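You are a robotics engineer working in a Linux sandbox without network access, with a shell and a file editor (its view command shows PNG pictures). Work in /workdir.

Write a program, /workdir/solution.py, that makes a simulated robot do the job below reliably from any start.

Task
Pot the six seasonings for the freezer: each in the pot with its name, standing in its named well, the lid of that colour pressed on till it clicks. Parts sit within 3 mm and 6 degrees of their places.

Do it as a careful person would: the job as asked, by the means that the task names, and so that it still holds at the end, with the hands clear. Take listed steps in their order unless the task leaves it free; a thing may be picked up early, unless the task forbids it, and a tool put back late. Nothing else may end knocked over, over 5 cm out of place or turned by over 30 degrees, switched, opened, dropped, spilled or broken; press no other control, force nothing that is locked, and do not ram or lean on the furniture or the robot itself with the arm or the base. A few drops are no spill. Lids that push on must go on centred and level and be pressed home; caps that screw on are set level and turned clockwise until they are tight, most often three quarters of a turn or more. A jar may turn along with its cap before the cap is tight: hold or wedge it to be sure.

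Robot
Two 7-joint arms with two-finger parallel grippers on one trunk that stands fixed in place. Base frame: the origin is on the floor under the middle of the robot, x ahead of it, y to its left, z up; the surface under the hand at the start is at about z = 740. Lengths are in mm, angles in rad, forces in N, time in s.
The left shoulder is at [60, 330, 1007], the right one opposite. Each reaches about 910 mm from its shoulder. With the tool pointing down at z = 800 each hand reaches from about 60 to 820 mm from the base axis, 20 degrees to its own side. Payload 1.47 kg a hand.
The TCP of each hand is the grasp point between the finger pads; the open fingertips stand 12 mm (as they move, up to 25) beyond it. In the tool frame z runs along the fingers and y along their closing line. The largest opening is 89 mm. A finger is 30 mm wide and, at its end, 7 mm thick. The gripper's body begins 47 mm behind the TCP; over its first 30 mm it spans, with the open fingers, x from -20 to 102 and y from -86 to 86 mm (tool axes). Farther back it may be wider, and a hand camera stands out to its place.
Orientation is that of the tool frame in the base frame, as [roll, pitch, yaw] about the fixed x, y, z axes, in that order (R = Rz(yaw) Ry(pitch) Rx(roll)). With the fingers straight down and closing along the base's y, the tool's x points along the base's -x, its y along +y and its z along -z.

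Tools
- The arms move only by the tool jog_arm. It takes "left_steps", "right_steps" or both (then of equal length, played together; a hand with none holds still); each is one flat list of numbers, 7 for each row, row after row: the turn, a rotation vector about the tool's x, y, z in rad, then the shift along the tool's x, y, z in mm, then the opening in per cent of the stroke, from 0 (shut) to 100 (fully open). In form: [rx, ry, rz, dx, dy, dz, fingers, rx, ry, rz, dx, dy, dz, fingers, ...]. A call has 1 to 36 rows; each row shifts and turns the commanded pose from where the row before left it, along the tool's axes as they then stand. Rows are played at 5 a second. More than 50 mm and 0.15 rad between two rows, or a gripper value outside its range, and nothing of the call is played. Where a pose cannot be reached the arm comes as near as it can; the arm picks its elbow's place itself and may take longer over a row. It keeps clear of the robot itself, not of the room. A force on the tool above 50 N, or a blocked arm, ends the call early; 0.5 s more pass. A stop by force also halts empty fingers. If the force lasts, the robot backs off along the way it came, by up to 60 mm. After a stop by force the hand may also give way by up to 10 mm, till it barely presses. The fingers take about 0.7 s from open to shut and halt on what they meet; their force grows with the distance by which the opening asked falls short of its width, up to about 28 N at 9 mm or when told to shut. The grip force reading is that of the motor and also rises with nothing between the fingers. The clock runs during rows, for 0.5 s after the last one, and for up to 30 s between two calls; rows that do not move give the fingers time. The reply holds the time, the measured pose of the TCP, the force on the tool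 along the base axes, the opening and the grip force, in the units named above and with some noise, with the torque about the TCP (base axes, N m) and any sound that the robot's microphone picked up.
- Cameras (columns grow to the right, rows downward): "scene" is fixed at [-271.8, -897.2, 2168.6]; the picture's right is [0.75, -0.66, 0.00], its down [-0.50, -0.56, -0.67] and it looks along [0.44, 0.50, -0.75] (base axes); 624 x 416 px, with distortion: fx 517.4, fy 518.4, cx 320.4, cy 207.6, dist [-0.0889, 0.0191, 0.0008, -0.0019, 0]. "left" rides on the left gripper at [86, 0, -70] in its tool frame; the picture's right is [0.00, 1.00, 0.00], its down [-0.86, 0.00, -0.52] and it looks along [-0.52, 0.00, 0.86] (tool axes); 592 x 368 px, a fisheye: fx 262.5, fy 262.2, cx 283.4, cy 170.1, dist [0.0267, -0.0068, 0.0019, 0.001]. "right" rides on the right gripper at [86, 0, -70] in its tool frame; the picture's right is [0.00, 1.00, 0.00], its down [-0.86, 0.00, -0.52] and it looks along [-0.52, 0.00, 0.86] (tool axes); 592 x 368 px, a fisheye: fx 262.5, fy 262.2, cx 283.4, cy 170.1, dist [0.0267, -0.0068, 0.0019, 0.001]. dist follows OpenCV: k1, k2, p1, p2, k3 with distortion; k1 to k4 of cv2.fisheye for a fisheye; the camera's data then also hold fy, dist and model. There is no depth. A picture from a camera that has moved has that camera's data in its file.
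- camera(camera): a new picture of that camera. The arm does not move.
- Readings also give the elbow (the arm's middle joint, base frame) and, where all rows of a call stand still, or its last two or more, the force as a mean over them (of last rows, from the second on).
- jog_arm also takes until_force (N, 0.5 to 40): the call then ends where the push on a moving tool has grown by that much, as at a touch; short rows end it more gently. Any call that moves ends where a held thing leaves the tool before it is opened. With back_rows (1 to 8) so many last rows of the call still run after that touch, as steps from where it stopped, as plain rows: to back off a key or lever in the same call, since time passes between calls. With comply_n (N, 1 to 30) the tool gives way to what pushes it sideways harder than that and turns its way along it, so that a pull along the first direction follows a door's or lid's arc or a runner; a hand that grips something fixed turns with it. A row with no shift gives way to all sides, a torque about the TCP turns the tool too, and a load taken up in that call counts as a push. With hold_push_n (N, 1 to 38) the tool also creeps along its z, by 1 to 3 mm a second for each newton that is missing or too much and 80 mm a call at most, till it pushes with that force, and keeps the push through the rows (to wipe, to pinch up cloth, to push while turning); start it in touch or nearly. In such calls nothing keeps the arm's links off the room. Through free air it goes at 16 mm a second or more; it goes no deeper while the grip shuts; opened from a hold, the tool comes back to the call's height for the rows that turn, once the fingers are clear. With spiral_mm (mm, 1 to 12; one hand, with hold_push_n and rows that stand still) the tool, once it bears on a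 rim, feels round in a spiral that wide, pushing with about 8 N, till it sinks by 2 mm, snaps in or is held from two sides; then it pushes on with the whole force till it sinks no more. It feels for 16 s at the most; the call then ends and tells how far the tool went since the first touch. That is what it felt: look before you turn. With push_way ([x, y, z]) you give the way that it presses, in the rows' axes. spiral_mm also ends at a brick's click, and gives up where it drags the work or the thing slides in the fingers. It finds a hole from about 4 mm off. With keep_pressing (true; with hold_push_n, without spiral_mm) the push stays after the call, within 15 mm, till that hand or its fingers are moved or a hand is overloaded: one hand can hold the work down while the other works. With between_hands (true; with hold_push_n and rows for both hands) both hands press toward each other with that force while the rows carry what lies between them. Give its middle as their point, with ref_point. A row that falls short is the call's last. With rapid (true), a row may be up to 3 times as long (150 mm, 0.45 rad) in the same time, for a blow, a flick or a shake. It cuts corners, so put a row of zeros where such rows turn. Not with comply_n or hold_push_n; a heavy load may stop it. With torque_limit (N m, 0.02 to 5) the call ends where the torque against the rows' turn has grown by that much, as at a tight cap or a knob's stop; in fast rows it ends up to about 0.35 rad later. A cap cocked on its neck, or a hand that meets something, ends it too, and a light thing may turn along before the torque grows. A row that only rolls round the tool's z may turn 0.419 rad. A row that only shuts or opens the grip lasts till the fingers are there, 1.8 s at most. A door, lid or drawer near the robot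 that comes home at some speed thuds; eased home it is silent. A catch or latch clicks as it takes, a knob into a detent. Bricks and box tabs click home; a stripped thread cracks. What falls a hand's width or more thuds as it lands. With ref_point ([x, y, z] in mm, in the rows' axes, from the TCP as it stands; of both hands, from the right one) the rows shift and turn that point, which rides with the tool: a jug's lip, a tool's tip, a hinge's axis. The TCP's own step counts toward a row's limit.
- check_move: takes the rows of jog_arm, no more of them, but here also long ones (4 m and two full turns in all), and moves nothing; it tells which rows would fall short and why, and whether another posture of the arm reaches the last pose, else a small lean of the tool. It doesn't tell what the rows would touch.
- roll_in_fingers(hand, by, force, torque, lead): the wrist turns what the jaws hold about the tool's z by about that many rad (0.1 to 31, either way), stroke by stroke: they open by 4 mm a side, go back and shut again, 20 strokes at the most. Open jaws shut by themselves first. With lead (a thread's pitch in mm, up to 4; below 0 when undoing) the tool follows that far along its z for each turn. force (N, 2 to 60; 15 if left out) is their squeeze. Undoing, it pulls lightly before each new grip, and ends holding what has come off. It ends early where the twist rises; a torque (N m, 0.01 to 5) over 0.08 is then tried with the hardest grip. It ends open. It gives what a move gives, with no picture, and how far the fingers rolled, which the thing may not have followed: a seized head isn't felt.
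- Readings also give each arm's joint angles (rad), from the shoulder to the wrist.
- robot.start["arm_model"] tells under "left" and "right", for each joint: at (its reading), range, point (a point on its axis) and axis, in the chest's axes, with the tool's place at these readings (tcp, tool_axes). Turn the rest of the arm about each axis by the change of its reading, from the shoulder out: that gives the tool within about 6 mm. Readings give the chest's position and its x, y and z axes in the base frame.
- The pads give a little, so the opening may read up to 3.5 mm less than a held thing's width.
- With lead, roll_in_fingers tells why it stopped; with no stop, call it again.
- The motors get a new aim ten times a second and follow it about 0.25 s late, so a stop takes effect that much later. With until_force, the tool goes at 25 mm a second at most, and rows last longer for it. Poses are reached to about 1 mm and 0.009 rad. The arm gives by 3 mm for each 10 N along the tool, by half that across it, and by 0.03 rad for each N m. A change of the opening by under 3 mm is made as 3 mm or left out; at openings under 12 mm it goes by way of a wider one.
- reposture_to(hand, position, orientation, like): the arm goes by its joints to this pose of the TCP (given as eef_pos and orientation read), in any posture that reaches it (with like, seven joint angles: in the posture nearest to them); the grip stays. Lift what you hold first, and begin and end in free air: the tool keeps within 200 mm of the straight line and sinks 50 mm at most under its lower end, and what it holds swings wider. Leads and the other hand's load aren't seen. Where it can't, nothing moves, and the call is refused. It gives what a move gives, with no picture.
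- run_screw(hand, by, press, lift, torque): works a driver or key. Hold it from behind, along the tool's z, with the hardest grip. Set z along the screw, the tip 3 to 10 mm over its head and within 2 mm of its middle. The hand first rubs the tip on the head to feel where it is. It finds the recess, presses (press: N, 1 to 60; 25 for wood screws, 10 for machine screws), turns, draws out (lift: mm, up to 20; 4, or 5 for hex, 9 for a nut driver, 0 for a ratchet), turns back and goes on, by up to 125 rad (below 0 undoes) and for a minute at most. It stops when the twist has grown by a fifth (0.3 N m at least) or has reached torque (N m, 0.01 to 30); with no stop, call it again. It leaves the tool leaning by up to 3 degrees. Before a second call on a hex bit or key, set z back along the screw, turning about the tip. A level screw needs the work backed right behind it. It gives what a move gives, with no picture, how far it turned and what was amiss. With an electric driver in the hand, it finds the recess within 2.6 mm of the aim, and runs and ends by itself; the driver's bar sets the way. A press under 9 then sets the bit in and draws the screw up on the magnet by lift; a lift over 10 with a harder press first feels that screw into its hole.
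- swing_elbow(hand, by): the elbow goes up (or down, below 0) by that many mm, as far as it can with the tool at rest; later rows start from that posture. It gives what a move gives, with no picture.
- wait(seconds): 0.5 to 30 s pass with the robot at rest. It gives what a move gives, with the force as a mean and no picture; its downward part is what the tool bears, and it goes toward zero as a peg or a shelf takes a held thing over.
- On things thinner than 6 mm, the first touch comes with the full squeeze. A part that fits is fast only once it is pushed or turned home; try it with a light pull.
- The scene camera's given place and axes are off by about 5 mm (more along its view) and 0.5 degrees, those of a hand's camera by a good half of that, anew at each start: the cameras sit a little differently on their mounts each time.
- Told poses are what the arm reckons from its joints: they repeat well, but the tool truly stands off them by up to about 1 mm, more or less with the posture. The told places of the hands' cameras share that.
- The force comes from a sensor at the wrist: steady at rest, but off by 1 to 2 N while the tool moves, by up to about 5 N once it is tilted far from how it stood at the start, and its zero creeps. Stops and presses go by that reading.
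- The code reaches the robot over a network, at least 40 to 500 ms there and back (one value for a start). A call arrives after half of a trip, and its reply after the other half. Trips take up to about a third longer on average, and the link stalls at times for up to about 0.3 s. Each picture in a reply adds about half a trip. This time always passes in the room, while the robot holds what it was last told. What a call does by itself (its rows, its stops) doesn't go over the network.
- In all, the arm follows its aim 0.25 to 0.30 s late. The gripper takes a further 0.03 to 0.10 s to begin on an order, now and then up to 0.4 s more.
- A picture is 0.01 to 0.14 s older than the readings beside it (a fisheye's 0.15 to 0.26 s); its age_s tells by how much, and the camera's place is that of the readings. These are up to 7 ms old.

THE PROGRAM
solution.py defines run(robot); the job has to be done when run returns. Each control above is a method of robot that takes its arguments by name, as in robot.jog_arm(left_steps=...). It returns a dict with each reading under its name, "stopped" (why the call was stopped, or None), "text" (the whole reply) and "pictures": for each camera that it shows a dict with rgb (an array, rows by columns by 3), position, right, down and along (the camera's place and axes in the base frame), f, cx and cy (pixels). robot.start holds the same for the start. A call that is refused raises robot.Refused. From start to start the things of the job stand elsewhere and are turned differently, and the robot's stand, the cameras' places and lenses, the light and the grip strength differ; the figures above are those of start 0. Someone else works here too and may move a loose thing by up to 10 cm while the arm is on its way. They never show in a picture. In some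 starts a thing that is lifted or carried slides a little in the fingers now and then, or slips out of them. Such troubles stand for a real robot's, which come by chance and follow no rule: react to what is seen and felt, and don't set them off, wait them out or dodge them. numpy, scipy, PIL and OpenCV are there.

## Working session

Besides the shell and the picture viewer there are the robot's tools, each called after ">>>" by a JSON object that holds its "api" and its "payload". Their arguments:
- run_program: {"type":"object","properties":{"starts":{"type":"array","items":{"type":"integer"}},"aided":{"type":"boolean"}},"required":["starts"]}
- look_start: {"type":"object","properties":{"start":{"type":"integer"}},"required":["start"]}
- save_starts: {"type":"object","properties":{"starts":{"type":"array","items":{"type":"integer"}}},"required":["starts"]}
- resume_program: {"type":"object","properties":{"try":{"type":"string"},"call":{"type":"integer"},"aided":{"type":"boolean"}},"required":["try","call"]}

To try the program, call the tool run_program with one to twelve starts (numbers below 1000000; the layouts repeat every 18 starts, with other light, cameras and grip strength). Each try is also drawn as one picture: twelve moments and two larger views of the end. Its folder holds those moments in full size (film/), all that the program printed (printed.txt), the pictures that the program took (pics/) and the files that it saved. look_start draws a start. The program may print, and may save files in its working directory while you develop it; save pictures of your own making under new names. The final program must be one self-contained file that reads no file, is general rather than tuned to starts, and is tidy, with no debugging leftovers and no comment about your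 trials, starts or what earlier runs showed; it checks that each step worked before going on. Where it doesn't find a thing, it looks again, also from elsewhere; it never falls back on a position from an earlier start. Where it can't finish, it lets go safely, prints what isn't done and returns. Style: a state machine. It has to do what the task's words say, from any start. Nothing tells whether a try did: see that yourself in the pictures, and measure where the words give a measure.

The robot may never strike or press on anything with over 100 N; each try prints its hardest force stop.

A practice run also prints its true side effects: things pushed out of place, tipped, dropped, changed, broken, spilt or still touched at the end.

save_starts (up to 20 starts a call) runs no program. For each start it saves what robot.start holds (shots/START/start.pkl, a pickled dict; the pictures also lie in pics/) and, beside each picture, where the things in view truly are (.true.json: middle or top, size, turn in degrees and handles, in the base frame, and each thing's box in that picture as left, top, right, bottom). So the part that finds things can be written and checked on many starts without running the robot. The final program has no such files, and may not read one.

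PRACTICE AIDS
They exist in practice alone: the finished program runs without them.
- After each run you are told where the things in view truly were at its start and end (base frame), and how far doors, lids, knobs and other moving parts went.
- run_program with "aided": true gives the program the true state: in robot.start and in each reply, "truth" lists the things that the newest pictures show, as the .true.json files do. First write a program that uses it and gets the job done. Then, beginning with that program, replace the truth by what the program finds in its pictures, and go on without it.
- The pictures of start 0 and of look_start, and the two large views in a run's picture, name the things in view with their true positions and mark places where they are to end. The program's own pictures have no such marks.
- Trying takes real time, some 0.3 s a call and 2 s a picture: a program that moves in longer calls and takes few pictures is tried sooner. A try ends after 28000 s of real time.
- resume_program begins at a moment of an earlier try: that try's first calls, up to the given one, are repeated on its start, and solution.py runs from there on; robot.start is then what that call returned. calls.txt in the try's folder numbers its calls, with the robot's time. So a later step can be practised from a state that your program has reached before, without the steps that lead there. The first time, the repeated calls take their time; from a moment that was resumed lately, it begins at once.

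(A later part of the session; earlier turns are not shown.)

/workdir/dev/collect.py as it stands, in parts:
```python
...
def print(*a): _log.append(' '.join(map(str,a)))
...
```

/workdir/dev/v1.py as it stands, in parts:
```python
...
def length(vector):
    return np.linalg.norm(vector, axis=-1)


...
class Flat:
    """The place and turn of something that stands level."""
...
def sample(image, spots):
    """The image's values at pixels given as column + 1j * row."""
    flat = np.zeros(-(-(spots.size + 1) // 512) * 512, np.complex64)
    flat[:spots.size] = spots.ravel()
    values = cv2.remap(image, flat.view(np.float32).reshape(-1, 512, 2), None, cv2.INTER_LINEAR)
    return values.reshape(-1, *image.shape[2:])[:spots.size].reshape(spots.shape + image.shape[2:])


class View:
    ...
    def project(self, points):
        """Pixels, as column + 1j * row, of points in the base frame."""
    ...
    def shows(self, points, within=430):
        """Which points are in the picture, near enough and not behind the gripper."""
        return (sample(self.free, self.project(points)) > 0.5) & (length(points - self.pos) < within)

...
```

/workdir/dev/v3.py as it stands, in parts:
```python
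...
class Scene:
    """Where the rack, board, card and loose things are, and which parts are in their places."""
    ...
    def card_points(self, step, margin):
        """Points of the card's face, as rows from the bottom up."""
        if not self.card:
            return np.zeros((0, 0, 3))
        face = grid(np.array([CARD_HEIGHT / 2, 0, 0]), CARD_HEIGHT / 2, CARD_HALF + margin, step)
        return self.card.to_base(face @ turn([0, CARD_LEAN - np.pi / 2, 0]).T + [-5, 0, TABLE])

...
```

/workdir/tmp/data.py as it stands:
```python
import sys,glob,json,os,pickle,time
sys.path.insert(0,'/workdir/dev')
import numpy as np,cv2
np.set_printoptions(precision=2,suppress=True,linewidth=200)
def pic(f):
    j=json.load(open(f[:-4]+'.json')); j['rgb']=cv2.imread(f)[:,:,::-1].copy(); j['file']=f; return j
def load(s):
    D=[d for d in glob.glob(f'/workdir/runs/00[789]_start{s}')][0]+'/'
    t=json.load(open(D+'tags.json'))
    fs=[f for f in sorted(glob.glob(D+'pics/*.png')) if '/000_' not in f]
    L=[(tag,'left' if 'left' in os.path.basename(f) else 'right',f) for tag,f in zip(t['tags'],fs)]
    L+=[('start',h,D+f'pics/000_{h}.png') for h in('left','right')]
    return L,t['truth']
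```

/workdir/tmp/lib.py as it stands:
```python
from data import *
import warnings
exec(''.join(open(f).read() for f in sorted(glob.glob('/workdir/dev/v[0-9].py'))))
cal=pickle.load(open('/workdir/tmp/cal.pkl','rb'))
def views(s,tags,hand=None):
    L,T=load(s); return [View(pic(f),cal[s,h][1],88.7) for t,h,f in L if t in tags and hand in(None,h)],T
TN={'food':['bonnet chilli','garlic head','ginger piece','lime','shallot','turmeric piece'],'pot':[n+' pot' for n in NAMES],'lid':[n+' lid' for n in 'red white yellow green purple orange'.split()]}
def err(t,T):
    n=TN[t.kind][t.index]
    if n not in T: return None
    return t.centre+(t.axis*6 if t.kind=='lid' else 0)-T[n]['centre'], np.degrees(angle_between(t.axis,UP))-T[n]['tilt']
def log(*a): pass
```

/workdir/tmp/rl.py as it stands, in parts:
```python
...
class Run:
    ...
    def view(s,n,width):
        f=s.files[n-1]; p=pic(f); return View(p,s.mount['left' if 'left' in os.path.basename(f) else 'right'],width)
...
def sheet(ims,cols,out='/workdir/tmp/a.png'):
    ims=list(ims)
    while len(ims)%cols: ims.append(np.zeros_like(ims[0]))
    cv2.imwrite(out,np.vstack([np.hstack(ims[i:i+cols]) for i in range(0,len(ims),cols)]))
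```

```bash
cd /workdir && cat dev/devlog.py tmp/sum.py tmp/lg.sh tmp/ed.py tmp/rl.py; python tmp/sum.py 016; python tmp/sum.py 015
```

```text
# dev
import time
np.set_printoptions(precision=2, suppress=True, linewidth=250)
TRUTH = {}
TN = {'food': ['bonnet chilli', 'garlic head', 'ginger piece', 'lime', 'shallot', 'turmeric piece'], 'pot': [n + ' pot' for n in NAMES], 'lid': [n + ' lid' for n in 'red white yellow green purple orange'.split()]}
NPIC = [0]
def log(*a):
    with open('log.txt', 'a') as f: f.write(' '.join(map(str, a)) + '\n')
def extra(r):
    return [l[:160] for l in r['text'].split('\n') if not l.startswith(('left', 'right', 'chest', 't:'))]
def note_truth(r):
    for t in r.get('truth', []): TRUTH[t['name']] = t
    NPIC[0] += 1; log('   PIC', NPIC[0], 'cpu', round(time.process_time()))
def show(t):
    s = f'{name_of(*t.key)} {t.centre.round(1)} tilt {np.degrees(angle_between(t.axis, UP)):.0f} q {t.quality:.2f}'
    T = TRUTH.get(TN[t.kind][t.index])
    if T: s += f" <err {(t.centre + (t.axis * 6 if t.kind == 'lid' else 0) - T['centre']).round(1)} tilt {T['tilt']}>"
    return s
"""sum.py RUNPREFIX: incidents of each try"""
import sys,glob,re,collections
for d in sorted(glob.glob(f'/workdir/runs/{sys.argv[1]}_start*'),key=lambda d:int(d.split('start')[1])):
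    L=open(d+'/log.txt').read().split('\n'); st=''; out=[]; sp=0; t=0
    for i,l in enumerate(L):
        m=re.search(r' t ([\d.]+) ',l); t=m.group(1) if m else t
        if re.match('[a-z]',l): st=l
        if l.startswith('!!'): out.append(f'   {i+1}: [{st}] t={t} {l[3:110]}')
        if 'SLID' in l: out.append(f'   {i+1}: '+re.sub(' +',' ',l)[:190])
        if 'spiral_mm' in l: sp+=1
    print(d.split('/')[-1],'t',t,'spirals',sp,'repostures',sum('reposture' in l for l in L)-2,open(d+'/printed.txt').read().strip().split('\n')[-1][:60]); print('\n'.join(out)) if out else 0
# lg.sh run startpattern nlines [filter]
f=/workdir/runs/$1/log.txt; n=$(grep -n "$2" $f | head -1 | cut -d: -f1); tail -n +$n $f | grep -vE "${4:-xxxx}" | sed -E "s/'push_way.*\}//; s/\[\"stopped in row.*changed by.*/STOP/; s/\{'until_force': 5\}/UF/; s/ +/ /g" | cut -c1-230 | head -$3
class F:
    def __init__(s,n): s.p=f'/workdir/dev/v{n}.py'; s.s=open(s.p).read()
    def rep(s,a,b):
        assert s.s.count(a)==1,(s.s.count(a),a); s.s=s.s.replace(a,b); open(s.p,'w').write(s.s); return s
    def between(s,a,b,new):
        assert s.s.count(a)==1,(s.s.count(a),a); i=s.s.index(a); j=s.s.index(b,i+len(a)); s.s=s.s[:i]+new+s.s[j:]; open(s.p,'w').write(s.s); return s
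from lib import *
import re
class Run:
    def __init__(s,name):
        s.d=f'/workdir/runs/{name}/'; s.log=open(s.d+'log.txt').read().split('\n')
        s.files=[f for f in sorted(glob.glob(s.d+'pics/*.png'),key=lambda f:int(os.path.basename(f).split('_')[0])) if '/000_' not in f]
        m=[np.array(re.search(r'\[(.*?)\]',l).group(1).split(),float)/[1,1,1,1e3,1e3,1e3] for l in s.log if l.startswith('   mount')]
        s.mount={'left':m[-2],'right':m[-1]}
    def view(s,n,width):
        f=s.files[n-1]; p=pic(f); return View(p,s.mount['left' if 'left' in os.path.basename(f) else 'right'],width)
def overlay(v,curves,centre,half=70,k=4,cols=((255,0,0),(0,255,255),(0,0,0),(255,255,255))):
    c=v.project(centre[None])[0]; x0,y0=int(c.real)-half,int(c.imag)-half
    im=cv2.copyMakeBorder(v.lens['rgb'][:,:,::-1],200,200,200,200,cv2.BORDER_CONSTANT)[y0+200:y0+200+2*half,x0+200:x0+200+2*half]
    im=cv2.resize(im,None,fx=k,fy=k,interpolation=cv2.INTER_CUBIC)
    for i,P in enumerate(curves):
        for q in v.project(P.reshape(-1,3)): cv2.circle(im,(int((q.real-x0+.5)*k),int((q.imag-y0+.5)*k)),1,cols[i%len(cols)],-1)
    return im
def sheet(ims,cols,out='/workdir/tmp/a.png'):
    ims=list(ims)
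    while len(ims)%cols: ims.append(np.zeros_like(ims[0]))
    cv2.imwrite(out,np.vstack([np.hstack(ims[i:i+cols]) for i in range(0,len(ims),cols)]))
016_start9 t 549.6 spirals 0 repostures 0 All six seasonings are potted, in their wells, with their li
016_start11 t 624.0 spirals 1 repostures 0 All six seasonings are potted, in their wells, with their li
   434: [grasp ginger lid] t=429.9 the fingers met something
   627:  held [-0.23 0. 26.97] [ 0. -0. -1.] -> [-3.61 0.16 29.97] [ 0.04 0. -1. ] chilli lid [538.1 171. 860.3] tilt 2 q 0.69 <err [ 1.9 2.9 -0.7] tilt 1> SLID
016_start12 t 844.6 spirals 2 repostures 0 Not in place: turmeric, turmeric lid
   409: [carry turmeric] t=416.5 stopped in row 10 (left hand): the held thing left the tool
   463: [search_all turmeric] t=497.1 not found
   510: [search_all turmeric] t=566.3 not found
   558: [search_all turmeric] t=634.2 not found
   725: [press chilli lid] t=823.6 the lid did not click
   734:  held [-0.44 -0.11 29.96] [ 0.14 0. -0.99] -> [ 1.97 -0. 27.24] [ 0.05 -0. -1. ] chilli lid [585.8 128.1 864.7] tilt 4 q 0.64 <err [ 1.3 -0.8 1.7] tilt 4> SLID
016_start13 t 567.8 spirals 1 repostures 0 All six seasonings are potted, in their wells, with their li
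016_start14 t 642.9 spirals 0 repostures 0 All six seasonings are potted, in their wells, with their li
   374: [grasp garlic] t=388.6 the fingers met something
016_start15 t 706.5 spirals 0 repostures 1 All six seasonings are potted, in their wells, with their li
   105: [grasp chilli pot] t=155.6 the fingers met something
016_start16 t 708.5 spirals 1 repostures 0 All six seasonings are potted, in their wells, with their li
016_start17 t 595.9 spirals 0 repostures 0 All six seasonings are potted, in their wells, with their li
015_start0 t 752.5 spirals 14 repostures 0 All six seasonings are potted, in their wells, with their li
   474: [press lime lid] t=489.9 the lid did not click
   548:  held [-0.35 -0. 27.83] [ 0.01 0. -1. ] -> [-2.16 0.5 28.19] [ 0.11 -0. -0.99] shallot lid [444.4 38.3 862.8] tilt 6 q 0.57 SLID
   557: [press shallot lid] t=619.7 the lid did not click
015_start1 t 1198.3 spirals 32 repostures 2 All six seasonings are potted, in their wells, with their li
   402: [grasp turmeric] t=396.5 the fingers did not shut on it
   467: [press turmeric lid] t=491.7 the lid did not click
   516: [press ginger lid] t=581.2 the lid did not click
   534: [press ginger lid] t=624.0 the lid did not click
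   583: [press chilli lid] t=724.6 the lid did not click
   601: [press chilli lid] t=767.2 the lid did not click
   619: [press chilli lid] t=809.9 the lid did not click
   637: [press chilli lid] t=852.7 the lid did not click
   655: [press chilli lid] t=895.6 the lid did not click
   737: [press lime lid] t=1048.6 the lid did not click
   779:  held [ 0.73 0. 29.1 ] [-0.14 0. -0.99] -> [-1.9 0.83 29.1 ] [-0.04 -0. -1. ] shallot lid [447.4 -83. 862.2] tilt 6 q 0.62 SLID
   788: [press shallot lid] t=1145.1 the lid did not click
015_start2 t 1006.6 spirals 17 repostures 0 All six seasonings are potted, in their wells, with their li
   108: [grasp lime pot] t=154.1 the fingers did not shut on it
   505: [press chilli lid] t=629.9 the lid did not click
   584: [press garlic lid] t=769.9 the lid did not click
   689: [press shallot lid] t=956.0 the lid did not click
015_start3 t 1091.3 spirals 23 repostures 1 All six seasonings are potted, in their wells, with their li
   77: [grasp chilli pot] t=114.0 the fingers did not shut on it
   477: [press garlic lid] t=571.1 the lid did not click
   526: [press ginger lid] t=673.9 the lid did not click
   576: [press chilli lid] t=778.9 the lid did not click
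   657: [press shallot lid] t=940.8 the lid did not click
   706: [press lime lid] t=1043.5 the lid did not click
015_start5 t 1240.2 spirals 20 repostures 1 Not in place: turmeric, shallot lid, turmeric lid
   424: [verify turmeric] t=393.5 it is not in its place
   478: [search_all turmeric] t=467.4 not found
   525: [search_all turmeric] t=529.7 not found
   573: [search_all turmeric] t=591.3 not found
   592:  held [-0.44 0. 27.76] [ 0. -0. -1.] -> [-3.51 0.05 31.28] [ 0.05 0. -1. ] ginger lid [551. 44.9 859.3] tilt 3 q 0.58 <err [ 2.7 0.8 -1.7] tilt 1> SLID
   625:  held [ 0.35 -0. 27.16] [-0. -0. -1.] -> [-18.99 0.03 16.02] [-0.51 0. -0.86] shallot lid [467.8 128.6 873.5] tilt 31 q 0.92 SLID
   648:  held [-0.41 0. 27.99] [-0. 0. -1.] -> [-16.89 0.28 14.7 ] [-0.51 -0. -0.86] shallot lid [466.7 129.1 875.3] tilt 31 q 0.95 SLID
   671:  held [-0.6 -0. 28.11] [-0. 0. -1.] -> [-18.25 0.28 15.58] [-0.51 -0. -0.86] shallot lid [467. 129.1 873.8] tilt 30 q 0.92 SLID
   694:  held [ 0.2 -0. 28.21] [-0. 0. -1.] -> [-18.23 0.33 15.48] [-0.51 0. -0.86] shallot lid [468. 129.1 873.9] tilt 31 q 0.91 SLID
   717:  held [ 0.86 0. 28.02] [-0. -0. -1.] -> [-17.3 0.21 16.1 ] [-0.52 0. -0.85] shallot lid [467.7 129.1 874.2] tilt 31 q 0.97 SLID
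   740:  held [ 0.57 0. 27.81] [-0. 0. -1.] -> [-17.82 0.44 15.89] [-0.52 0. -0.86] shallot lid [467.7 129.8 874.5] tilt 31 q 0.92 SLID
   772: [press shallot lid] t=839.3 the lid did not click
   817: [press chilli lid] t=914.5 the lid did not click
   835: [press chilli lid] t=956.3 the lid did not click
   853: [press chilli lid] t=998.2 the lid did not click
   871: [press chilli lid] t=1040.3 the lid did not click
   889: [press chilli lid] t=1082.3 the lid did not click
015_start6 t 1020.7 spirals 17 repostures 1 Not in place: lime lid
   443:  held [ 0.1 0. 27.64] [ 0. 0. -1.] -> [-20.17 -0.35 14.03] [-0.51 -0. -0.86] lime lid [449.1 137.5 876.6] tilt 31 q 0.93 <err [23.2 -0.5 14.7] tilt 1> SLID
   466:  held [ 0.77 -0. 27.98] [-0. 0. -1.] -> [-19.32 0.22 14.01] [-0.52 -0. -0.86] lime lid [448.9 138.4 875.6] tilt 31 q 0.90 <err [22.9 -0.6 12.7] tilt 1> SLID
   489:  held [ 0.5 -0. 28.01] [-0. 0. -1.] -> [-18.73 0.16 13.26] [-0.51 -0. -0.86] lime lid [448. 138.8 876.5] tilt 31 q 0.88 <err [22. -0.3 13.6] tilt 1> SLID
   512:  held [ 0.55 -0. 27.77] [ 0. 0. -1.] -> [-19.37 0.05 14.23] [-0.52 -0. -0.86] lime lid [448.5 137.7 876.6] tilt 31 q 0.91 <err [22.5 -0.3 13.7] tilt 2> SLID
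   535:  held [ 0.55 0. 28.93] [ 0. -0. -1.] -> [-20.64 -0.14 13.59] [-0.51 0. -0.86] lime lid [449.7 138.7 875.6] tilt 31 q 0.93 <err [23.8 -0.3 13.8] tilt 2> SLID
   560:  held [-0.39 -0. 28.28] [ 0. -0. -1.] -> [-17.03 0.21 11.67] [-0.51 0. -0.86] lime lid [446.1 138.3 879.1] tilt 31 q 0.89 <err [20.2 -0.7 15.2] tilt 0> SLID
   583:  held [ 0.3 0. 28.07] [-0. 0. -1.] -> [-18.39 0.18 13.61] [-0.52 -0. -0.86] lime lid [448.4 139.4 877. ] tilt 31 q 0.92 <err [21.5 0.4 15.1] tilt 1> SLID
   616: [press turmeric lid] t=650.0 the lid did not click
   634: [press turmeric lid] t=692.6 the lid did not click
   652: [press turmeric lid] t=735.1 the lid did not click
   702: [press garlic lid] t=805.5 the lid did not click
015_start7 t 1146.2 spirals 24 repostures 1 All six seasonings are potted, in their wells, with their li
   245: [approach lime pot] t=286.2 it is no longer where it was seen
   490: [press garlic lid] t=590.2 the lid did not click
   570: [press shallot lid] t=747.7 the lid did not click
   619: [press lime lid] t=850.1 the lid did not click
   637: [press lime lid] t=894.2 the lid did not click
   655: [press lime lid] t=938.7 the lid did not click
   704: [press chilli lid] t=1039.4 the lid did not click
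015_start8 t 1325.2 spirals 28 repostures 2 All six seasonings are potted, in their wells, with their li
   81:  held [-0.21 -0. 21.14] [-0. 0. -1.] -> [-0.84 -0. 16.35] [-0. 0. -1.] garlic pot [583.2 6.8 874.6] tilt 1 q 0.37 <err [ 0.2 -0.2 0.6] tilt 0> SLID
   94: [approach garlic pot] t=125.9 it is no longer where it was seen
   115: [grasp garlic pot] t=146.2 the fingers met something
   442: [carry ginger] t=442.4 the arm was stopped
   469: [carry ginger] t=473.1 the arm was stopped
   553:  held [ 0.13 0. 26.99] [-0.01 -0. -1. ] -> [-4.06 -0.62 29.68] [ 0.01 0. -1. ] turmeric lid [486. -83. 861.3] tilt 2 q 0.60 SLID
   583:  held [-0.44 0. 27.59] [ 0. -0. -1.] -> [-13.57 0.14 6.41] [-0.48 0. -0.88] garlic lid [570.2 4.4 883.9] tilt 29 q 0.66 SLID
   615: [press garlic lid] t=646.7 the lid did not click
   664: [press ginger lid] t=740.0 the lid did not click
   682: [press ginger lid] t=782.3 the lid did not click
   700: [press ginger lid] t=824.6 the lid did not click
   750: [press chilli lid] t=929.1 the lid did not click
   791:  held [ 0.46 -0. 27.82] [ 0. 0. -1.] -> [-16.19 -0.08 15.43] [-0.52 0. -0.86] lime lid [504.6 95.7 875.4] tilt 31 q 0.88 <err [19.7 0.7 13.6] tilt 4> SLID
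   814:  held [ 0.22 -0. 28.11] [-0. -0. -1.] -> [-4.13 0.54 8.56] [-0.52 0. -0.85] lime lid [492.2 95.4 882.3] tilt 31 q 0.89 <err [ 9.3 0.3 18.5] tilt 1> SLID
   848: [press lime lid] t=1084.8 the lid did not click
   857:  held [-0.45 -0.47 27.38] [-0. 0. -1.] -> [-16.59 -0.09 14.51] [-0.51 0. -0.86] lime lid [504.4 93. 875.8] tilt 31 q 0.86 <err [20.5 -0. 11.9] tilt 1> SLID
   889: [press lime lid] t=1151.6 the lid did not click
   907: [press lime lid] t=1194.2 the lid did not click
   949:  held [ 1.49 -0. 29.49] [-0.14 0. -0.99] -> [-4.08 -0.7 27.52] [-0.07 0. -1. ] shallot lid [484.6 3.8 864.1] tilt 5 q 0.71 SLID
   958: [press shallot lid] t=1296.3 the lid did not click
```

View /workdir/start0/pics/000_scene.png

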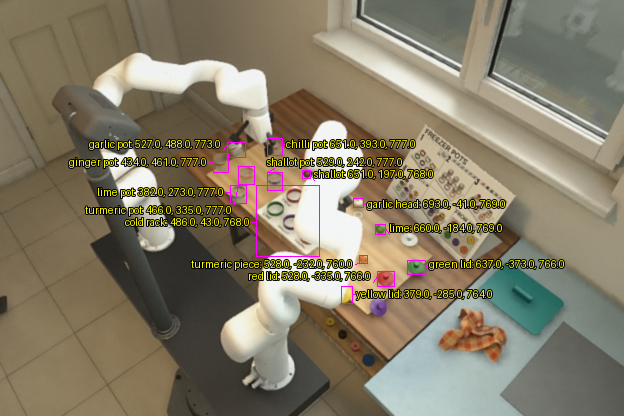

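```bash
cd /workdir && cat tmp/lib.py; ls runs/016_start12 runs/016_start12/pics | head -40; ls shots | head -40; sed -n 385,470p runs/016_start12/log.txt | cut -c1-220
```

```text
from data import *
import warnings
exec(''.join(open(f).read() for f in sorted(glob.glob('/workdir/dev/v[0-9].py'))))
cal=pickle.load(open('/workdir/tmp/cal.pkl','rb'))
def views(s,tags,hand=None):
    L,T=load(s); return [View(pic(f),cal[s,h][1],88.7) for t,h,f in L if t in tags and hand in(None,h)],T
TN={'food':['bonnet chilli','garlic head','ginger piece','lime','shallot','turmeric piece'],'pot':[n+' pot' for n in NAMES],'lid':[n+' lid' for n in 'red white yellow green purple orange'.split()]}
def err(t,T):
    n=TN[t.kind][t.index]
    if n not in T: return None
    return t.centre+(t.axis*6 if t.kind=='lid' else 0)-T[n]['centre'], np.degrees(angle_between(t.axis,UP))-T[n]['tilt']
def log(*a): pass
runs/016_start12:
calls.txt
film
film.png
log.txt
pics
printed.txt
solution.py

runs/016_start12/pics:
000_left.json
000_left.png
000_right.json
000_right.png
000_scene.json
000_scene.png
009_left.json
009_left.png
012_left.json
012_left.png
016_left.json
016_left.png
019_left.json
019_left.png
023_left.json
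023_left.png
026_left.json
026_left.png
030_left.json
030_left.png
033_left.json
033_left.png
037_left.json
037_left.png
043_right.json
043_right.png
047_right.json
047_right.png
050_right.json
050_right.png
0
1
10
11
12
13
14
15
16
17
2
3
4
5
6
7
8
9
lower ginger
   jog left 7 {'until_force': 5} [575.78 -44.23 845.84] err [0.12 0.13 0.26] F [0.0, 0.0, 0.0] w 27.2 t 395.8 []
release ginger
   jog left 2 {} [575.9 -44.1 846.1] err [0.  0.  0.2] F [0.0, 0.2, 0.2] w 42.4 t 397.2 []
   jog left 2 {} [575.9 -44.1 890. ] err [-0.3 -0.4  0.5] F [0.3, 0.1, 0.2] w 42.4 t 398.5 []
verify ginger
   jog left 3 {} [575.9  25.9 890. ] err [-0.8  0.  -0.1] F [-0.1, 0.2, -0.1] w 88.8 t 400.2 []
   PIC 51 cpu 48
   verify ginger [581.6 -38.8 782.9] tilt 0 q 0.57 <err [ 1.6  0.2 -3.1] tilt 50> [ 6.44  5.32 -3.1 ] [0.]
   share 0.4
choose ginger
approach turmeric
   plan left 7.5 True [691.39  38.93 781.91] [ 0.18 -0.1  -0.98] 3.05
   jog left 11 {} [677.88  46.72 855.27] err [-0.28  0.28  0.93] F [0.2, 0.2, 0.2] w 47.2 t 404.9 []
   PIC 52 cpu 49
   alone turmeric [693.7  36.1 758.6] tilt 0 q 0.47 <err [-2.3 -0.9 -1.4] tilt 4> joint turmeric [694.9  36.2 759.8] tilt 0 q 0.69 <err [-1.1 -0.8 -0.2] tilt 4>
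grasp turmeric
   plan left 6.7 True [690.79  38.58 781.91] [ 0.18 -0.1  -0.98] 3.05
   jog left 2 {} [677.29  46.38 855.27] err [-0.79  0.02 -0.37] F [0.2, 0.3, 0.4] w 47.2 t 407.1 []
   jog left 10 {'until_force': 5} [690.79  38.58 781.91] err [0.51 0.22 0.19] F [0.1, 0.3, 0.3] w 47.2 t 411.6 []
   jog left 2 {} [691.3  38.8 782.1] err [-0.1  0.   0. ] F [0.3, -0.1, 0.3] w 27.6 t 413.4 []
carry turmeric
   plan left 0.0 True [481.44 -40.75 845.92] [ 0.  0. -1.] 3.08
   jog left 10 {} [481.44 -40.75 890.  ] err [ 1.06 -0.25 -1.2 ] F [-0.4, 0.0, 0.1] w 0.0 t 416.5 ['heard: thud', 'stopped in row 10 (left hand): the held thing left the tool; the commanded pose is now the measured one']
!! stopped in row 10 (left hand): the held thing left the tool
recover turmeric
search_near turmeric
   jog left 2 {} [482.5 -41.  888.8] err [-0.3  0.2 -0.2] F [0.1, 0.2, 0.3] w 88.8 t 418.2 []
   jog left 14 {} [424.8 -19.1 930. ] err [-0.2 -0.5 -1.1] F [0.3, 0.0, 0.2] w 88.8 t 422.0 []
   PIC 53 cpu 50
   jog left 13 {} [479.8 -54.1 920. ] err [0.1 0.2 1. ] F [0.4, 0.3, 0.6] w 88.8 t 426.0 []
   PIC 54 cpu 50
   jog left 14 {} [499.8   5.9 930. ] err [-0.5  0.4  0.6] F [0.1, 0.2, 0.1] w 88.8 t 430.1 []
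   PIC 55 cpu 50
   found False
search_all turmeric
   jog left 2 {} [499.8   5.9 930. ] err [-0.5  0.4  0.6] F [0.5, 0.0, 0.0] w 88.8 t 431.9 []
   jog left 24 {} [499.02  23.99 900.  ] err [-1.02  0.31  0.5 ] F [0.4, 0.1, 0.3] w 88.8 t 437.8 []
   PIC 56 cpu 50
   jog left 22 {} [539.02  23.99 900.  ] err [ 0.48 -0.39  0.  ] F [0.2, 0.1, 0.4] w 88.8 t 443.6 []
   PIC 57 cpu 50
   jog left 12 {} [494.02 193.99 920.  ] err [-0.22  1.11 -0.2 ] F [0.1, -0.1, 0.4] w 88.8 t 447.3 []
   PIC 58 cpu 50
   jog left 7 {} [614.02 403.99 920.  ] err [-0.82  0.01  0.2 ] F [0.1, -0.2, 0.4] w 88.8 t 450.1 []
   PIC 59 cpu 50
   jog left 11 {} [384.02 443.99 920.  ] err [-1.12 -0.69 -0.7 ] F [0.2, 0.2, 0.2] w 88.8 t 453.8 []
   PIC 60 cpu 50
   jog left 6 {} [384.02 253.99 920.  ] err [ 0.78 -1.09  0.4 ] F [0.5, 0.4, 0.1] w 88.8 t 456.4 []
   PIC 61 cpu 50
   jog left 7 {} [614.02 353.99 920.  ] err [-0.22  2.21  0.6 ] F [0.1, 0.2, 0.1] w 88.8 t 459.1 []
   PIC 62 cpu 50
   jog left 7 {} [654.02 113.99 920.  ] err [ 0.88 -0.59 -0.2 ] F [0.6, 0.1, 0.5] w 88.8 t 461.9 []
   PIC 63 cpu 50
   jog left 12 {} [ 370.  480. 1000.] err [-2.3 -0.6 -0.2] F [0.3, 0.2, 0.3] w 88.8 t 466.1 []
   jog right 2 {} [ 370. -480. 1000.] err [ 0.4  0.2 -0.1] F [-0.2, 0.4, -0.6] w 88.8 t 467.3 []
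   jog right 13 {} [499.02  23.99 900.  ] err [-2.62  0.71 -0.1 ] F [-0.3, 0.4, -0.9] w 88.8 t 471.1 []
   jog right 2 {} [499.02  23.99 900.  ] err [0.08 0.21 0.2 ] F [-0.1, 0.3, -1.0] w 88.8 t 472.2 []
   PIC 64 cpu 51
   jog right 22 {} [539.02  23.99 900.  ] err [-0.22  0.31 -0.1 ] F [-0.3, 0.5, -0.7] w 88.8 t 478.0 []
   PIC 65 cpu 51
   jog right 12 {} [ 494.02 -146.01  920.  ] err [ 0.68 -0.09  0.1 ] F [-0.3, 0.4, -1.1] w 88.8 t 481.7 []
   PIC 66 cpu 51
   jog right 7 {} [ 614.02 -356.01  920.  ] err [ 1.88 -0.39 -0.9 ] F [0.6, 0.4, -0.9] w 88.8 t 484.5 []
   PIC 67 cpu 51
   jog right 11 {} [ 384.02 -396.01  920.  ] err [-0.52 -0.39  0.8 ] F [-0.1, 0.3, -0.7] w 88.8 t 488.1 []
   PIC 68 cpu 51
   jog right 6 {} [ 384.02 -206.01  920.  ] err [-0.52  0.51  0.8 ] F [0.0, 0.6, -0.8] w 88.8 t 490.8 []
   PIC 69 cpu 51
   jog right 7 {} [ 614.02 -306.01  920.  ] err [ 0.68 -0.39 -1.7 ] F [0.1, 0.4, -0.8] w 88.8 t 493.5 []
   PIC 70 cpu 51
   jog right 7 {} [654.02 -66.01 920.  ] err [-0.52  0.51  0.8 ] F [0.0, 0.2, -0.8] w 88.8 t 497.1 []
   PIC 71 cpu 51
    garlic lid [ 554.9 -355.9  762.2] tilt 1 q 0.95
    lime lid [ 566.5 -246.5  761.2] tilt 1 q 0.91 <err [-0.4  0.6  1.2] tilt 0>
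    ginger lid [ 433.  -152.1  761.5] tilt 1 q 0.90 <err [0.1 0.  1.5] tilt 0>
    chilli lid [ 405.5 -271.6  761.6] tilt 1 q 0.85 <err [-0.3  0.4  1.6] tilt 0>
    shallot lid [ 455.  -370.5  761.7] tilt 2 q 0.83
    turmeric lid [681.5 -67.4 763.3] tilt 6 q 0.80
!! not found
recover turmeric
choose turmeric
search_all turmeric
   jog right 2 {} [653.5 -65.5 920.8] err [-0.6  0.6 -0.2] F [-0.2, 0.3, -1.0] w 88.8 t 502.9 []
   jog right 6 {} [499.02  67.29 900.  ] err [-1.22 -0.29  0.5 ] F [0.0, 0.2, -1.1] w 88.8 t 505.3 []
   PIC 72 cpu 55
   jog right 22 {} [539.02  67.29 900.  ] err [ 0.38  0.31 -0.4 ] F [0.1, 0.3, -1.0] w 88.8 t 511.1 []
```

```bash
cd /workdir/tmp && cat > x1.py <<'E'
from rl import *
r=Run('016_start12')
ims=[cv2.resize(cv2.imread(r.files[n-1]),None,fx=1.4,fy=1.4,interpolation=cv2.INTER_CUBIC) for n in (53,54,55,63)]
sheet(ims,2)
E
python x1.py
```

```text
(no output)
```

View /workdir/tmp/a.png

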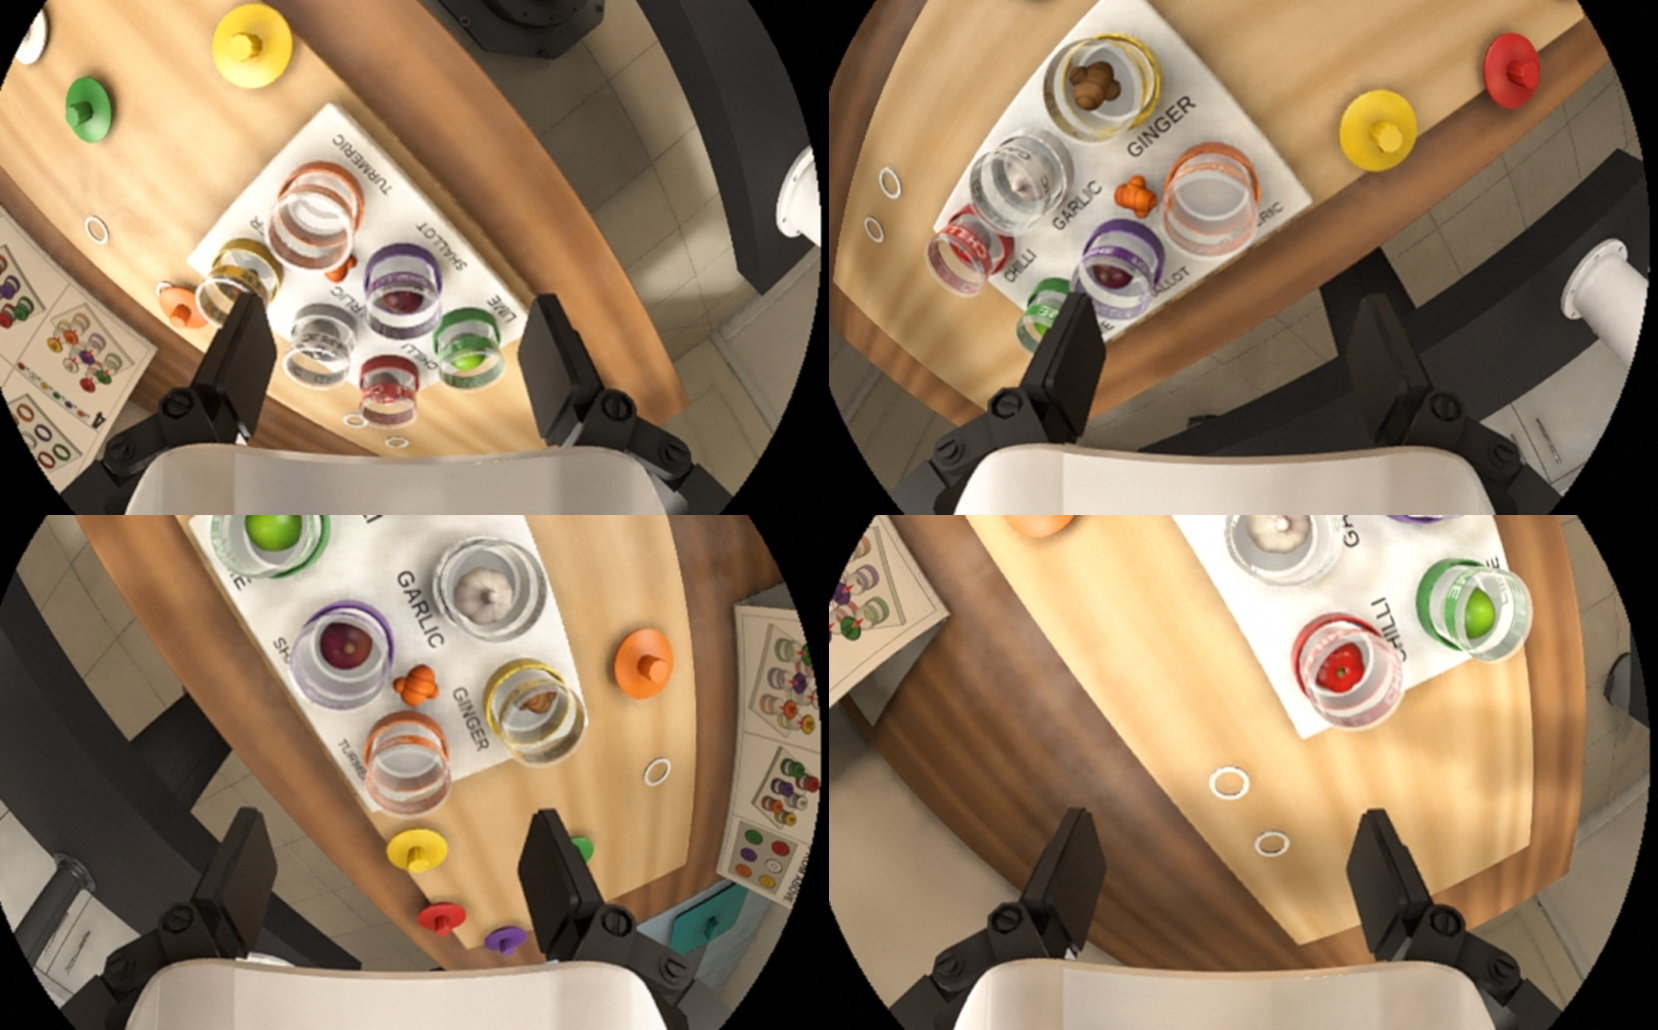

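```bash
cd /workdir/tmp && cat > x2.py <<'E'
from rl import *
best=[]
for name in ['016_start12','016_start9','016_start11','016_start13','016_start14','016_start15']:
    r=Run(name)
    l=[l for l in r.log if l.startswith('   scene')][0]
    fl=re.findall(r'Flat\(x=np.float\d+\((.*?)\), y=np.float\d+\((.*?)\), yaw=np.float\d+\((.*?)\)\)',l) or re.findall(r'Flat\(x=(.*?), y=(.*?), yaw=(.*?)\)',l)
    fl=[Flat(*map(float,f)) for f in fl]
    if len(fl)<3: continue
    sc=Scene(*fl)
    P=sc.card_points(1,10)
    for n in range(1,len(r.files)+1):
        v=r.view(n,88.7)
        sh=v.shows(P[::10,::10],900)
        d=length(P[150,222]-v.pos)
        best.append((sh.mean()/d**0.5,name,n,fl))
best.sort(key=lambda b:-b[0])
ims=[]
for s,name,n,fl in best[:4]:
    r=Run(name); v=r.view(n,88.7); P=Scene(*fl).card_points(1,10)
    im=sample(v.lens['rgb'],v.project(P))[::-1,::-1,::-1]
    ims.append(cv2.resize(im,None,fx=1.8,fy=1.8,interpolation=cv2.INTER_CUBIC)); print(s,name,n)
sheet(ims,2)
E
python x2.py
```

```text
0.0232610045883083 016_start14 51
0.019519448126763 016_start15 14
0.017936679631892237 016_start15 18
0.017896492403721816 016_start12 99
```

View /workdir/tmp/a.png

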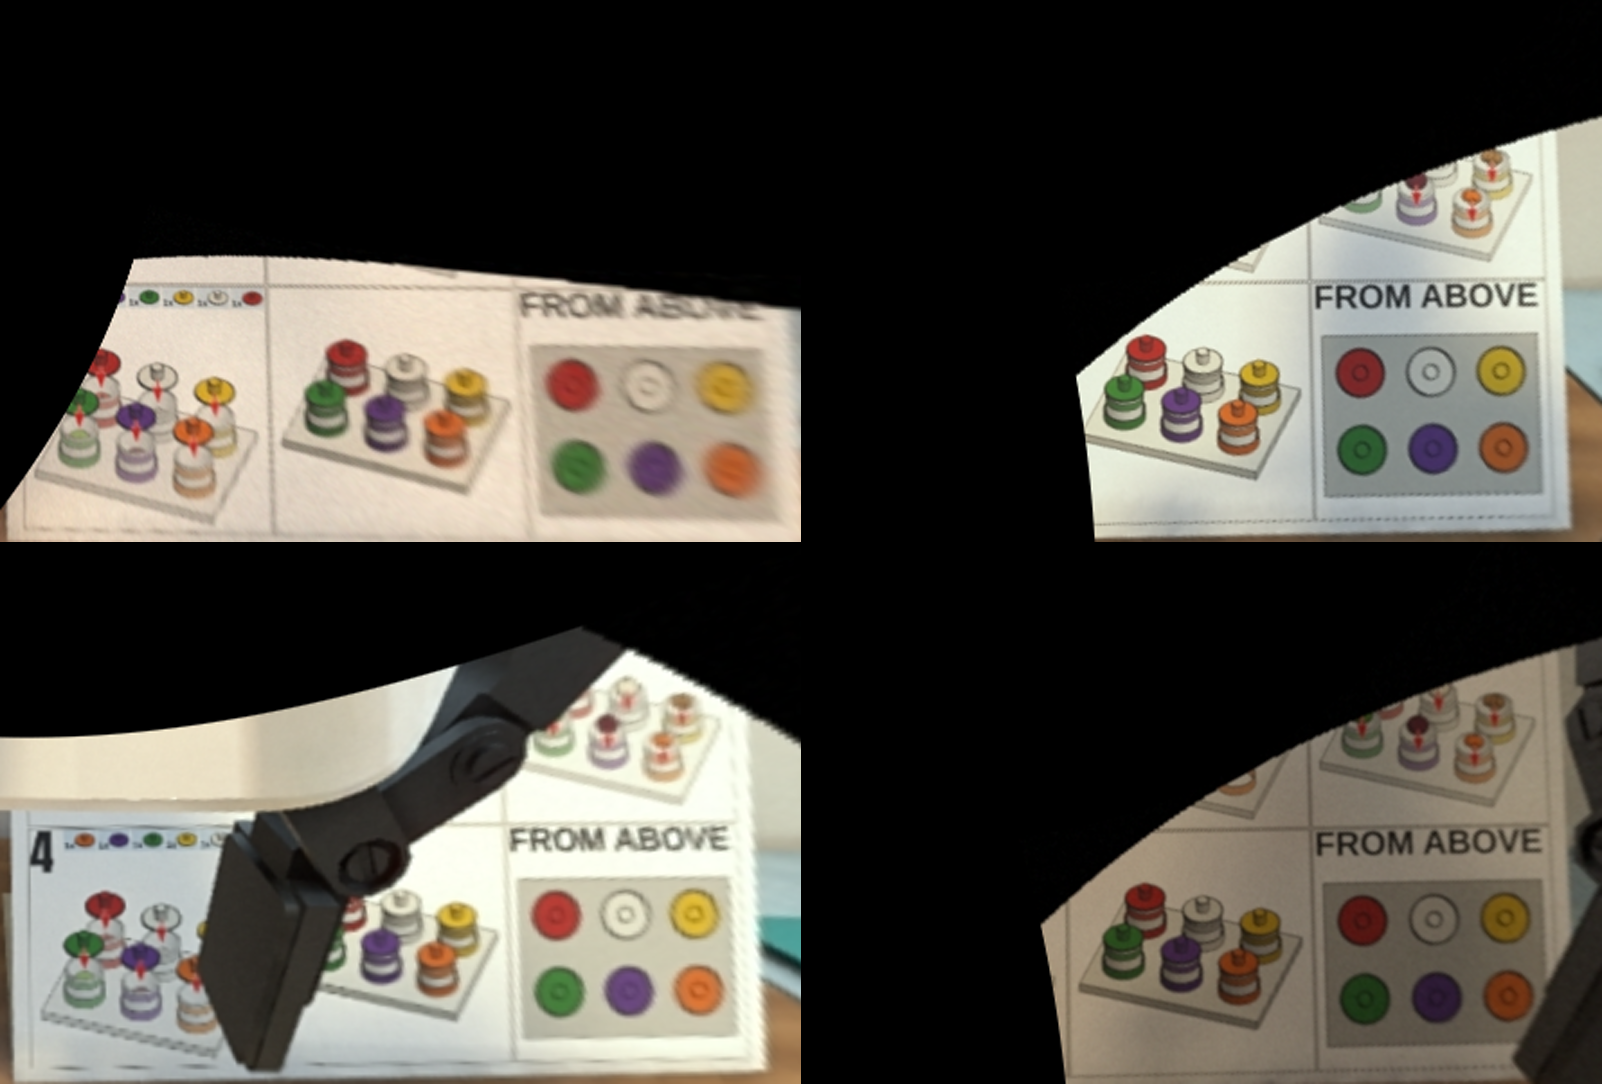

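```bash
cd /workdir && sed -n 428,490p runs/015_start8/log.txt | sed -E "s/ +/ /g" | cut -c1-260; echo ......; sed -n 396,426p runs/015_start5/log.txt | sed -E "s/ +/ /g" | cut -c1-220; grep -h "left the tool\|thud" runs/01*/log.txt | wc -l; grep "left the tool\|thud" runs/01*/log.txt | cut -c1-200
```

```text
choose shallot
approach ginger
 plan left 4.1 True [692.14 80.32 781.83] [ 0.1 -0.18 -0.98] 2.47
 jog left 8 {} [684.34 93.83 855.19] err [-0.44 -0.33 0.01] F [0.3, 0.5, 0.2] w 49.6 t 432.5 []
 PIC 62 cpu 66
 alone ginger [691.6 74.5 760.1] tilt 0 q 0.38 <err [-2.4 -2.5 -0.9] tilt 10> joint ginger [694.9 76.5 760.9] tilt 0 q 0.49 <err [ 0.9 -0.5 -0.1] tilt 10>
grasp ginger
 plan left 4.3 True [691.76 79.66 781.83] [ 0.15 -0.15 -0.98] 2.73
 jog left 3 {} [680.73 90.69 855.19] err [-0.43 -0.39 0.21] F [0.4, 0.8, -0.1] w 49.6 t 434.9 []
 jog left 10 {'until_force': 5} [691.76 79.66 781.83] err [-0.56 -0.26 0.47] F [0.5, 0.5, 0.1] w 49.6 t 439.3 []
 jog left 2 {} [691.2 79.4 782.3] err [ 0.4 -0.1 1. ] F [0.9, 0.4, 2.2] w 28.8 t 440.9 []
carry ginger
 plan left 0.3 True [580.23 -76.63 848.41] [ 0.1 -0.18 -0.98] 2.76
 jog left 10 {} [580.23 -76.63 890. ] err [110.97 155.33 -39.1 ] F [0.5, 0.5, 0.3] w 0.0 t 442.4 ['stopped in row 3 (left hand): the held thing left the tool; the commanded pose is now the measured one']
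!! the arm was stopped
recover ginger
 jog left 2 {} [691.2 78.7 890. ] err [-0.3 0. 0.8] F [0.6, 0.6, 0.1] w 0.0 t 443.5 []
search_near ginger
 jog left 2 {} [691.2 78.7 890. ] err [-0.2 -0.1 -0.1] F [0.7, 0.6, 0.1] w 88.8 t 445.1 []
 jog left 12 {} [636.71 97.35 930. ] err [-0.41 -0.05 0.2 ] F [0.4, 0.4, 0.4] w 88.8 t 448.3 []
 PIC 63 cpu 68
 jog left 13 {} [676.75 68.69 920. ] err [ 0.75 0.01 -0.4 ] F [0.5, 0.8, 0.4] w 88.8 t 451.9 []
 PIC 64 cpu 68
 jog left 14 {} [695.56 127.5 930. ] err [ 0.24 -0.5 0.9 ] F [0.5, 0.4, 0.3] w 88.8 t 455.7 []
 PIC 65 cpu 68
 found ginger [695.2 70.5 760.6] tilt 0 q 0.50 <err [ 0.2 -0.5 -0.4] tilt 10>
approach ginger
 plan left 5.1 True [690.67 70.49 781.83] [ 0.21 0. -0.98] 3.53
 jog left 2 {} [695.8 127. 930.9] err [-0.2 0.2 -0.1] F [0.5, 0.4, 0.4] w 48.8 t 458.5 []
 reposture left [695.8 127. 930.9] err [-0.5 -0.3 0.3] [0.328, 0.764, -0.035, 1.04, 0.026, 1.339, 1.356] []
 jog left 11 {} [675.08 70.49 855.19] err [-0.68 0.11 -0.19] F [0.6, 0.3, -0.1] w 48.8 t 463.4 []
 PIC 66 cpu 69
 alone ginger [695.7 71.8 762.7] tilt 0 q 0.34 <err [0.7 0.8 1.7] tilt 10> joint ginger [694.2 69.8 760.8] tilt 0 q 0.48 <err [-0.8 -1.2 -0.2] tilt 10>
grasp ginger
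 plan left 4.4 True [689.75 69.85 781.83] [ 0.21 0. -0.98] 3.53
 jog left 2 {} [674.16 69.85 855.19] err [-0.06 -0.25 0.51] F [0.5, 0.8, 0.2] w 48.8 t 465.5 []
 jog left 10 {'until_force': 5} [689.75 69.85 781.83] err [0.45 0.45 0.47] F [0.3, 0.6, 0.2] w 48.8 t 469.9 []
 jog left 2 {} [690.2 70.3 782.3] err [ 0. -0.2 -0.1] F [0.3, 0.6, 1.8] w 30.7 t 471.4 []
carry ginger
 plan left 0.3 True [578.52 -79.29 848.41] [ 0.2 -0.05 -0.98] 3.55
 jog left 10 {} [578.52 -79.29 890. ] err [111.38 149.29 -0.1 ] F [0.8, 0.5, 0.3] w 0.0 t 473.1 ['stopped in row 4 (left hand): the held thing left the tool; the commanded pose is now the measured one']
!! the arm was stopped
recover ginger
search_near ginger
 jog left 2 {} [689.9 70. 889.9] err [0. 0.1 0.2] F [0.6, 0.6, 0.3] w 88.8 t 474.7 []
 jog left 16 {} [636.46 48.35 930. ] err [ 0.24 -0.25 0. ] F [0.5, 0.4, 0.2] w 88.8 t 478.9 []
 PIC 67 cpu 70
 jog left 13 {} [658.76 29.75 920. ] err [-0.06 0.25 0.3 ] F [0.5, 0.5, 0.2] w 88.8 t 482.4 []
 PIC 68 cpu 70
 jog left 14 {} [680.61 85.5 930. ] err [0.29 0.2 0.7 ] F [0.6, 0.2, 0.2] w 88.8 t 486.2 []
 PIC 69 cpu 70
 found ginger [659.5 69. 760.2] tilt 0 q 0.43 <err [-0.5 0. -0.8] tilt 153>
approach ginger
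 plan left 2.0 True [659.54 69.01 779.25] [ 0. 0. -1.] 3.81
 jog left 12 {} [659.54 69.01 854.25] err [ 0.36 -0.01 1.35] F [0.5, 0.4, 0.3] w 48.8 t 490.8 []
 PIC 70 cpu 71
 alone ginger [663.9 68.4 755.2] tilt 0 q 0.34 <err [ 3.9 -0.6 -5.8] tilt 153> joint ginger [659.5 68.9 760.7] tilt 0 q 0.41 <err [-0.5 -0.1 -0.3] tilt 153>
grasp ginger
 plan left 1.3 True [659.51 68.9 779.25] [ 0. 0. -1.] 3.81
 jog left 2 {} [659.51 68.9 854.25] err [-0.81 -0. 0.35] F [0.4, 0.3, 0.3] w 48.8 t 492.8 []
 jog left 10 {'until_force': 5} [659.51 68.9 779.25] err [-0.71 0.1 -0.25] F [0.4, 0.3, 0.4] w 48.8 t 497.1 []
 jog left 2 {} [658.8 69. 779. ] err [0. 0. 0.1] F [0.4, 0.4, 0.3] w 27.2 t 498.6 []
carry ginger
......
 jog left 2 {} [712.21 202.96 843.3 ] err [-0.51 -0.66 0. ] F [-0.1, 0.0, -0.3] w 47.5 t 364.1 []
 jog left 10 {'until_force': 5} [727.81 202.96 769.94] err [-0.01 -0.36 -0.74] F [0.3, 0.1, -0.4] w 47.5 t 368.4 []
 jog left 2 {} [727.8 202.6 769.2] err [-0.1 0. 0.1] F [0.2, 0.2, 0.0] w 27.0 t 369.8 []
carry turmeric
 plan left 0.0 True [460.75 36.14 845.92] [ 0. 0. -1.] 3.25
 jog left 12 {} [460.75 36.14 890. ] err [-1.25 -0.14 -0.2 ] F [0.3, -0.2, -0.3] w 27.0 t 373.0 []
align turmeric
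 PIC 53 cpu 51
 held [-7.82 -0. 16.96] [ 0.21 0. -0.98] -> [-5.66 -0.84 19.32] [ 0.21 -0. -0.98] turmeric [455.8 39.9 871.4] tilt 12 q 0.24 <err [ 1.8 -0.1 -1.6] tilt 44>
 rack [499.01 130.27 1.23] 0.55
 jog left 2 {} [458.39 37.72 885. ] err [1.01 0.48 0.3 ] F [0.4, -0.2, -0.6] w 27.0 t 374.6 []
lower turmeric
 jog left 7 {'until_force': 5} [458.39 37.72 845.92] err [-0.19 -0.22 -0.32] F [0.2, -0.1, -0.2] w 27.0 t 377.3 []
release turmeric
 jog left 2 {} [458.2 37.5 845.6] err [-0.1 0. 0. ] F [0.1, -0.3, -0.2] w 42.2 t 378.5 []
 jog left 2 {} [458.2 37.5 890. ] err [-0.3 -0.2 0.7] F [0.0, -0.1, -0.5] w 42.2 t 379.5 []
verify turmeric
 jog left 3 {} [397.58 72.5 890. ] err [ 0.32 0.3 -0.2 ] F [0.0, -0.2, -0.4] w 88.9 t 380.9 []
 PIC 54 cpu 51
 verify turmeric [461.9 36.1 786.7] tilt 0 q 0.45 <err [-1.1 -5.9 2.7] tilt 111> [ 8.03 -5.21 0.73] [18.]
 jog left 2 {} [397.58 72.5 890. ] err [ 0.42 0.2 -0.1 ] F [0.2, -0.2, -0.3] w 88.9 t 382.0 []
 jog left 18 {} [408.74 41.01 930. ] err [-0.34 0.09 1.2 ] F [0.2, -0.3, -0.1] w 88.9 t 386.4 []
 PIC 55 cpu 51
 jog left 13 {} [463.74 6.01 920. ] err [-0.14 -0.21 0.5 ] F [0.0, -0.1, -0.5] w 88.9 t 389.8 []
 PIC 56 cpu 51
 jog left 14 {} [483.74 66.01 930. ] err [-0.04 -0.31 0.4 ] F [0.0, -0.3, -0.4] w 88.9 t 393.5 []
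 PIC 57 cpu 51
 verify turmeric [463.1 38.8 790.3] tilt 0 q 0.51 <err [ 0.1 -3.2 6.3] tilt 111> [ 9.14 -2.52 4.33] [17.]
!! it is not in its place
recover turmeric
search_near turmeric
4
runs/015_start8/log.txt:   jog left 10 {} [580.23 -76.63 890.  ] err [110.97 155.33 -39.1 ] F [0.5, 0.5, 0.3] w 0.0 t 442.4 ['stopped in row 3 (left hand): the held thing left the tool; the commanded 
runs/015_start8/log.txt:   jog left 10 {} [578.52 -79.29 890.  ] err [111.38 149.29  -0.1 ] F [0.8, 0.5, 0.3] w 0.0 t 473.1 ['stopped in row 4 (left hand): the held thing left the tool; the commanded 
runs/016_start12/log.txt:   jog left 10 {} [481.44 -40.75 890.  ] err [ 1.06 -0.25 -1.2 ] F [-0.4, 0.0, 0.1] w 0.0 t 416.5 ['heard: thud', 'stopped in row 10 (left hand): the held thing left the tool;
runs/016_start12/log.txt:!! stopped in row 10 (left hand): the held thing left the tool
```

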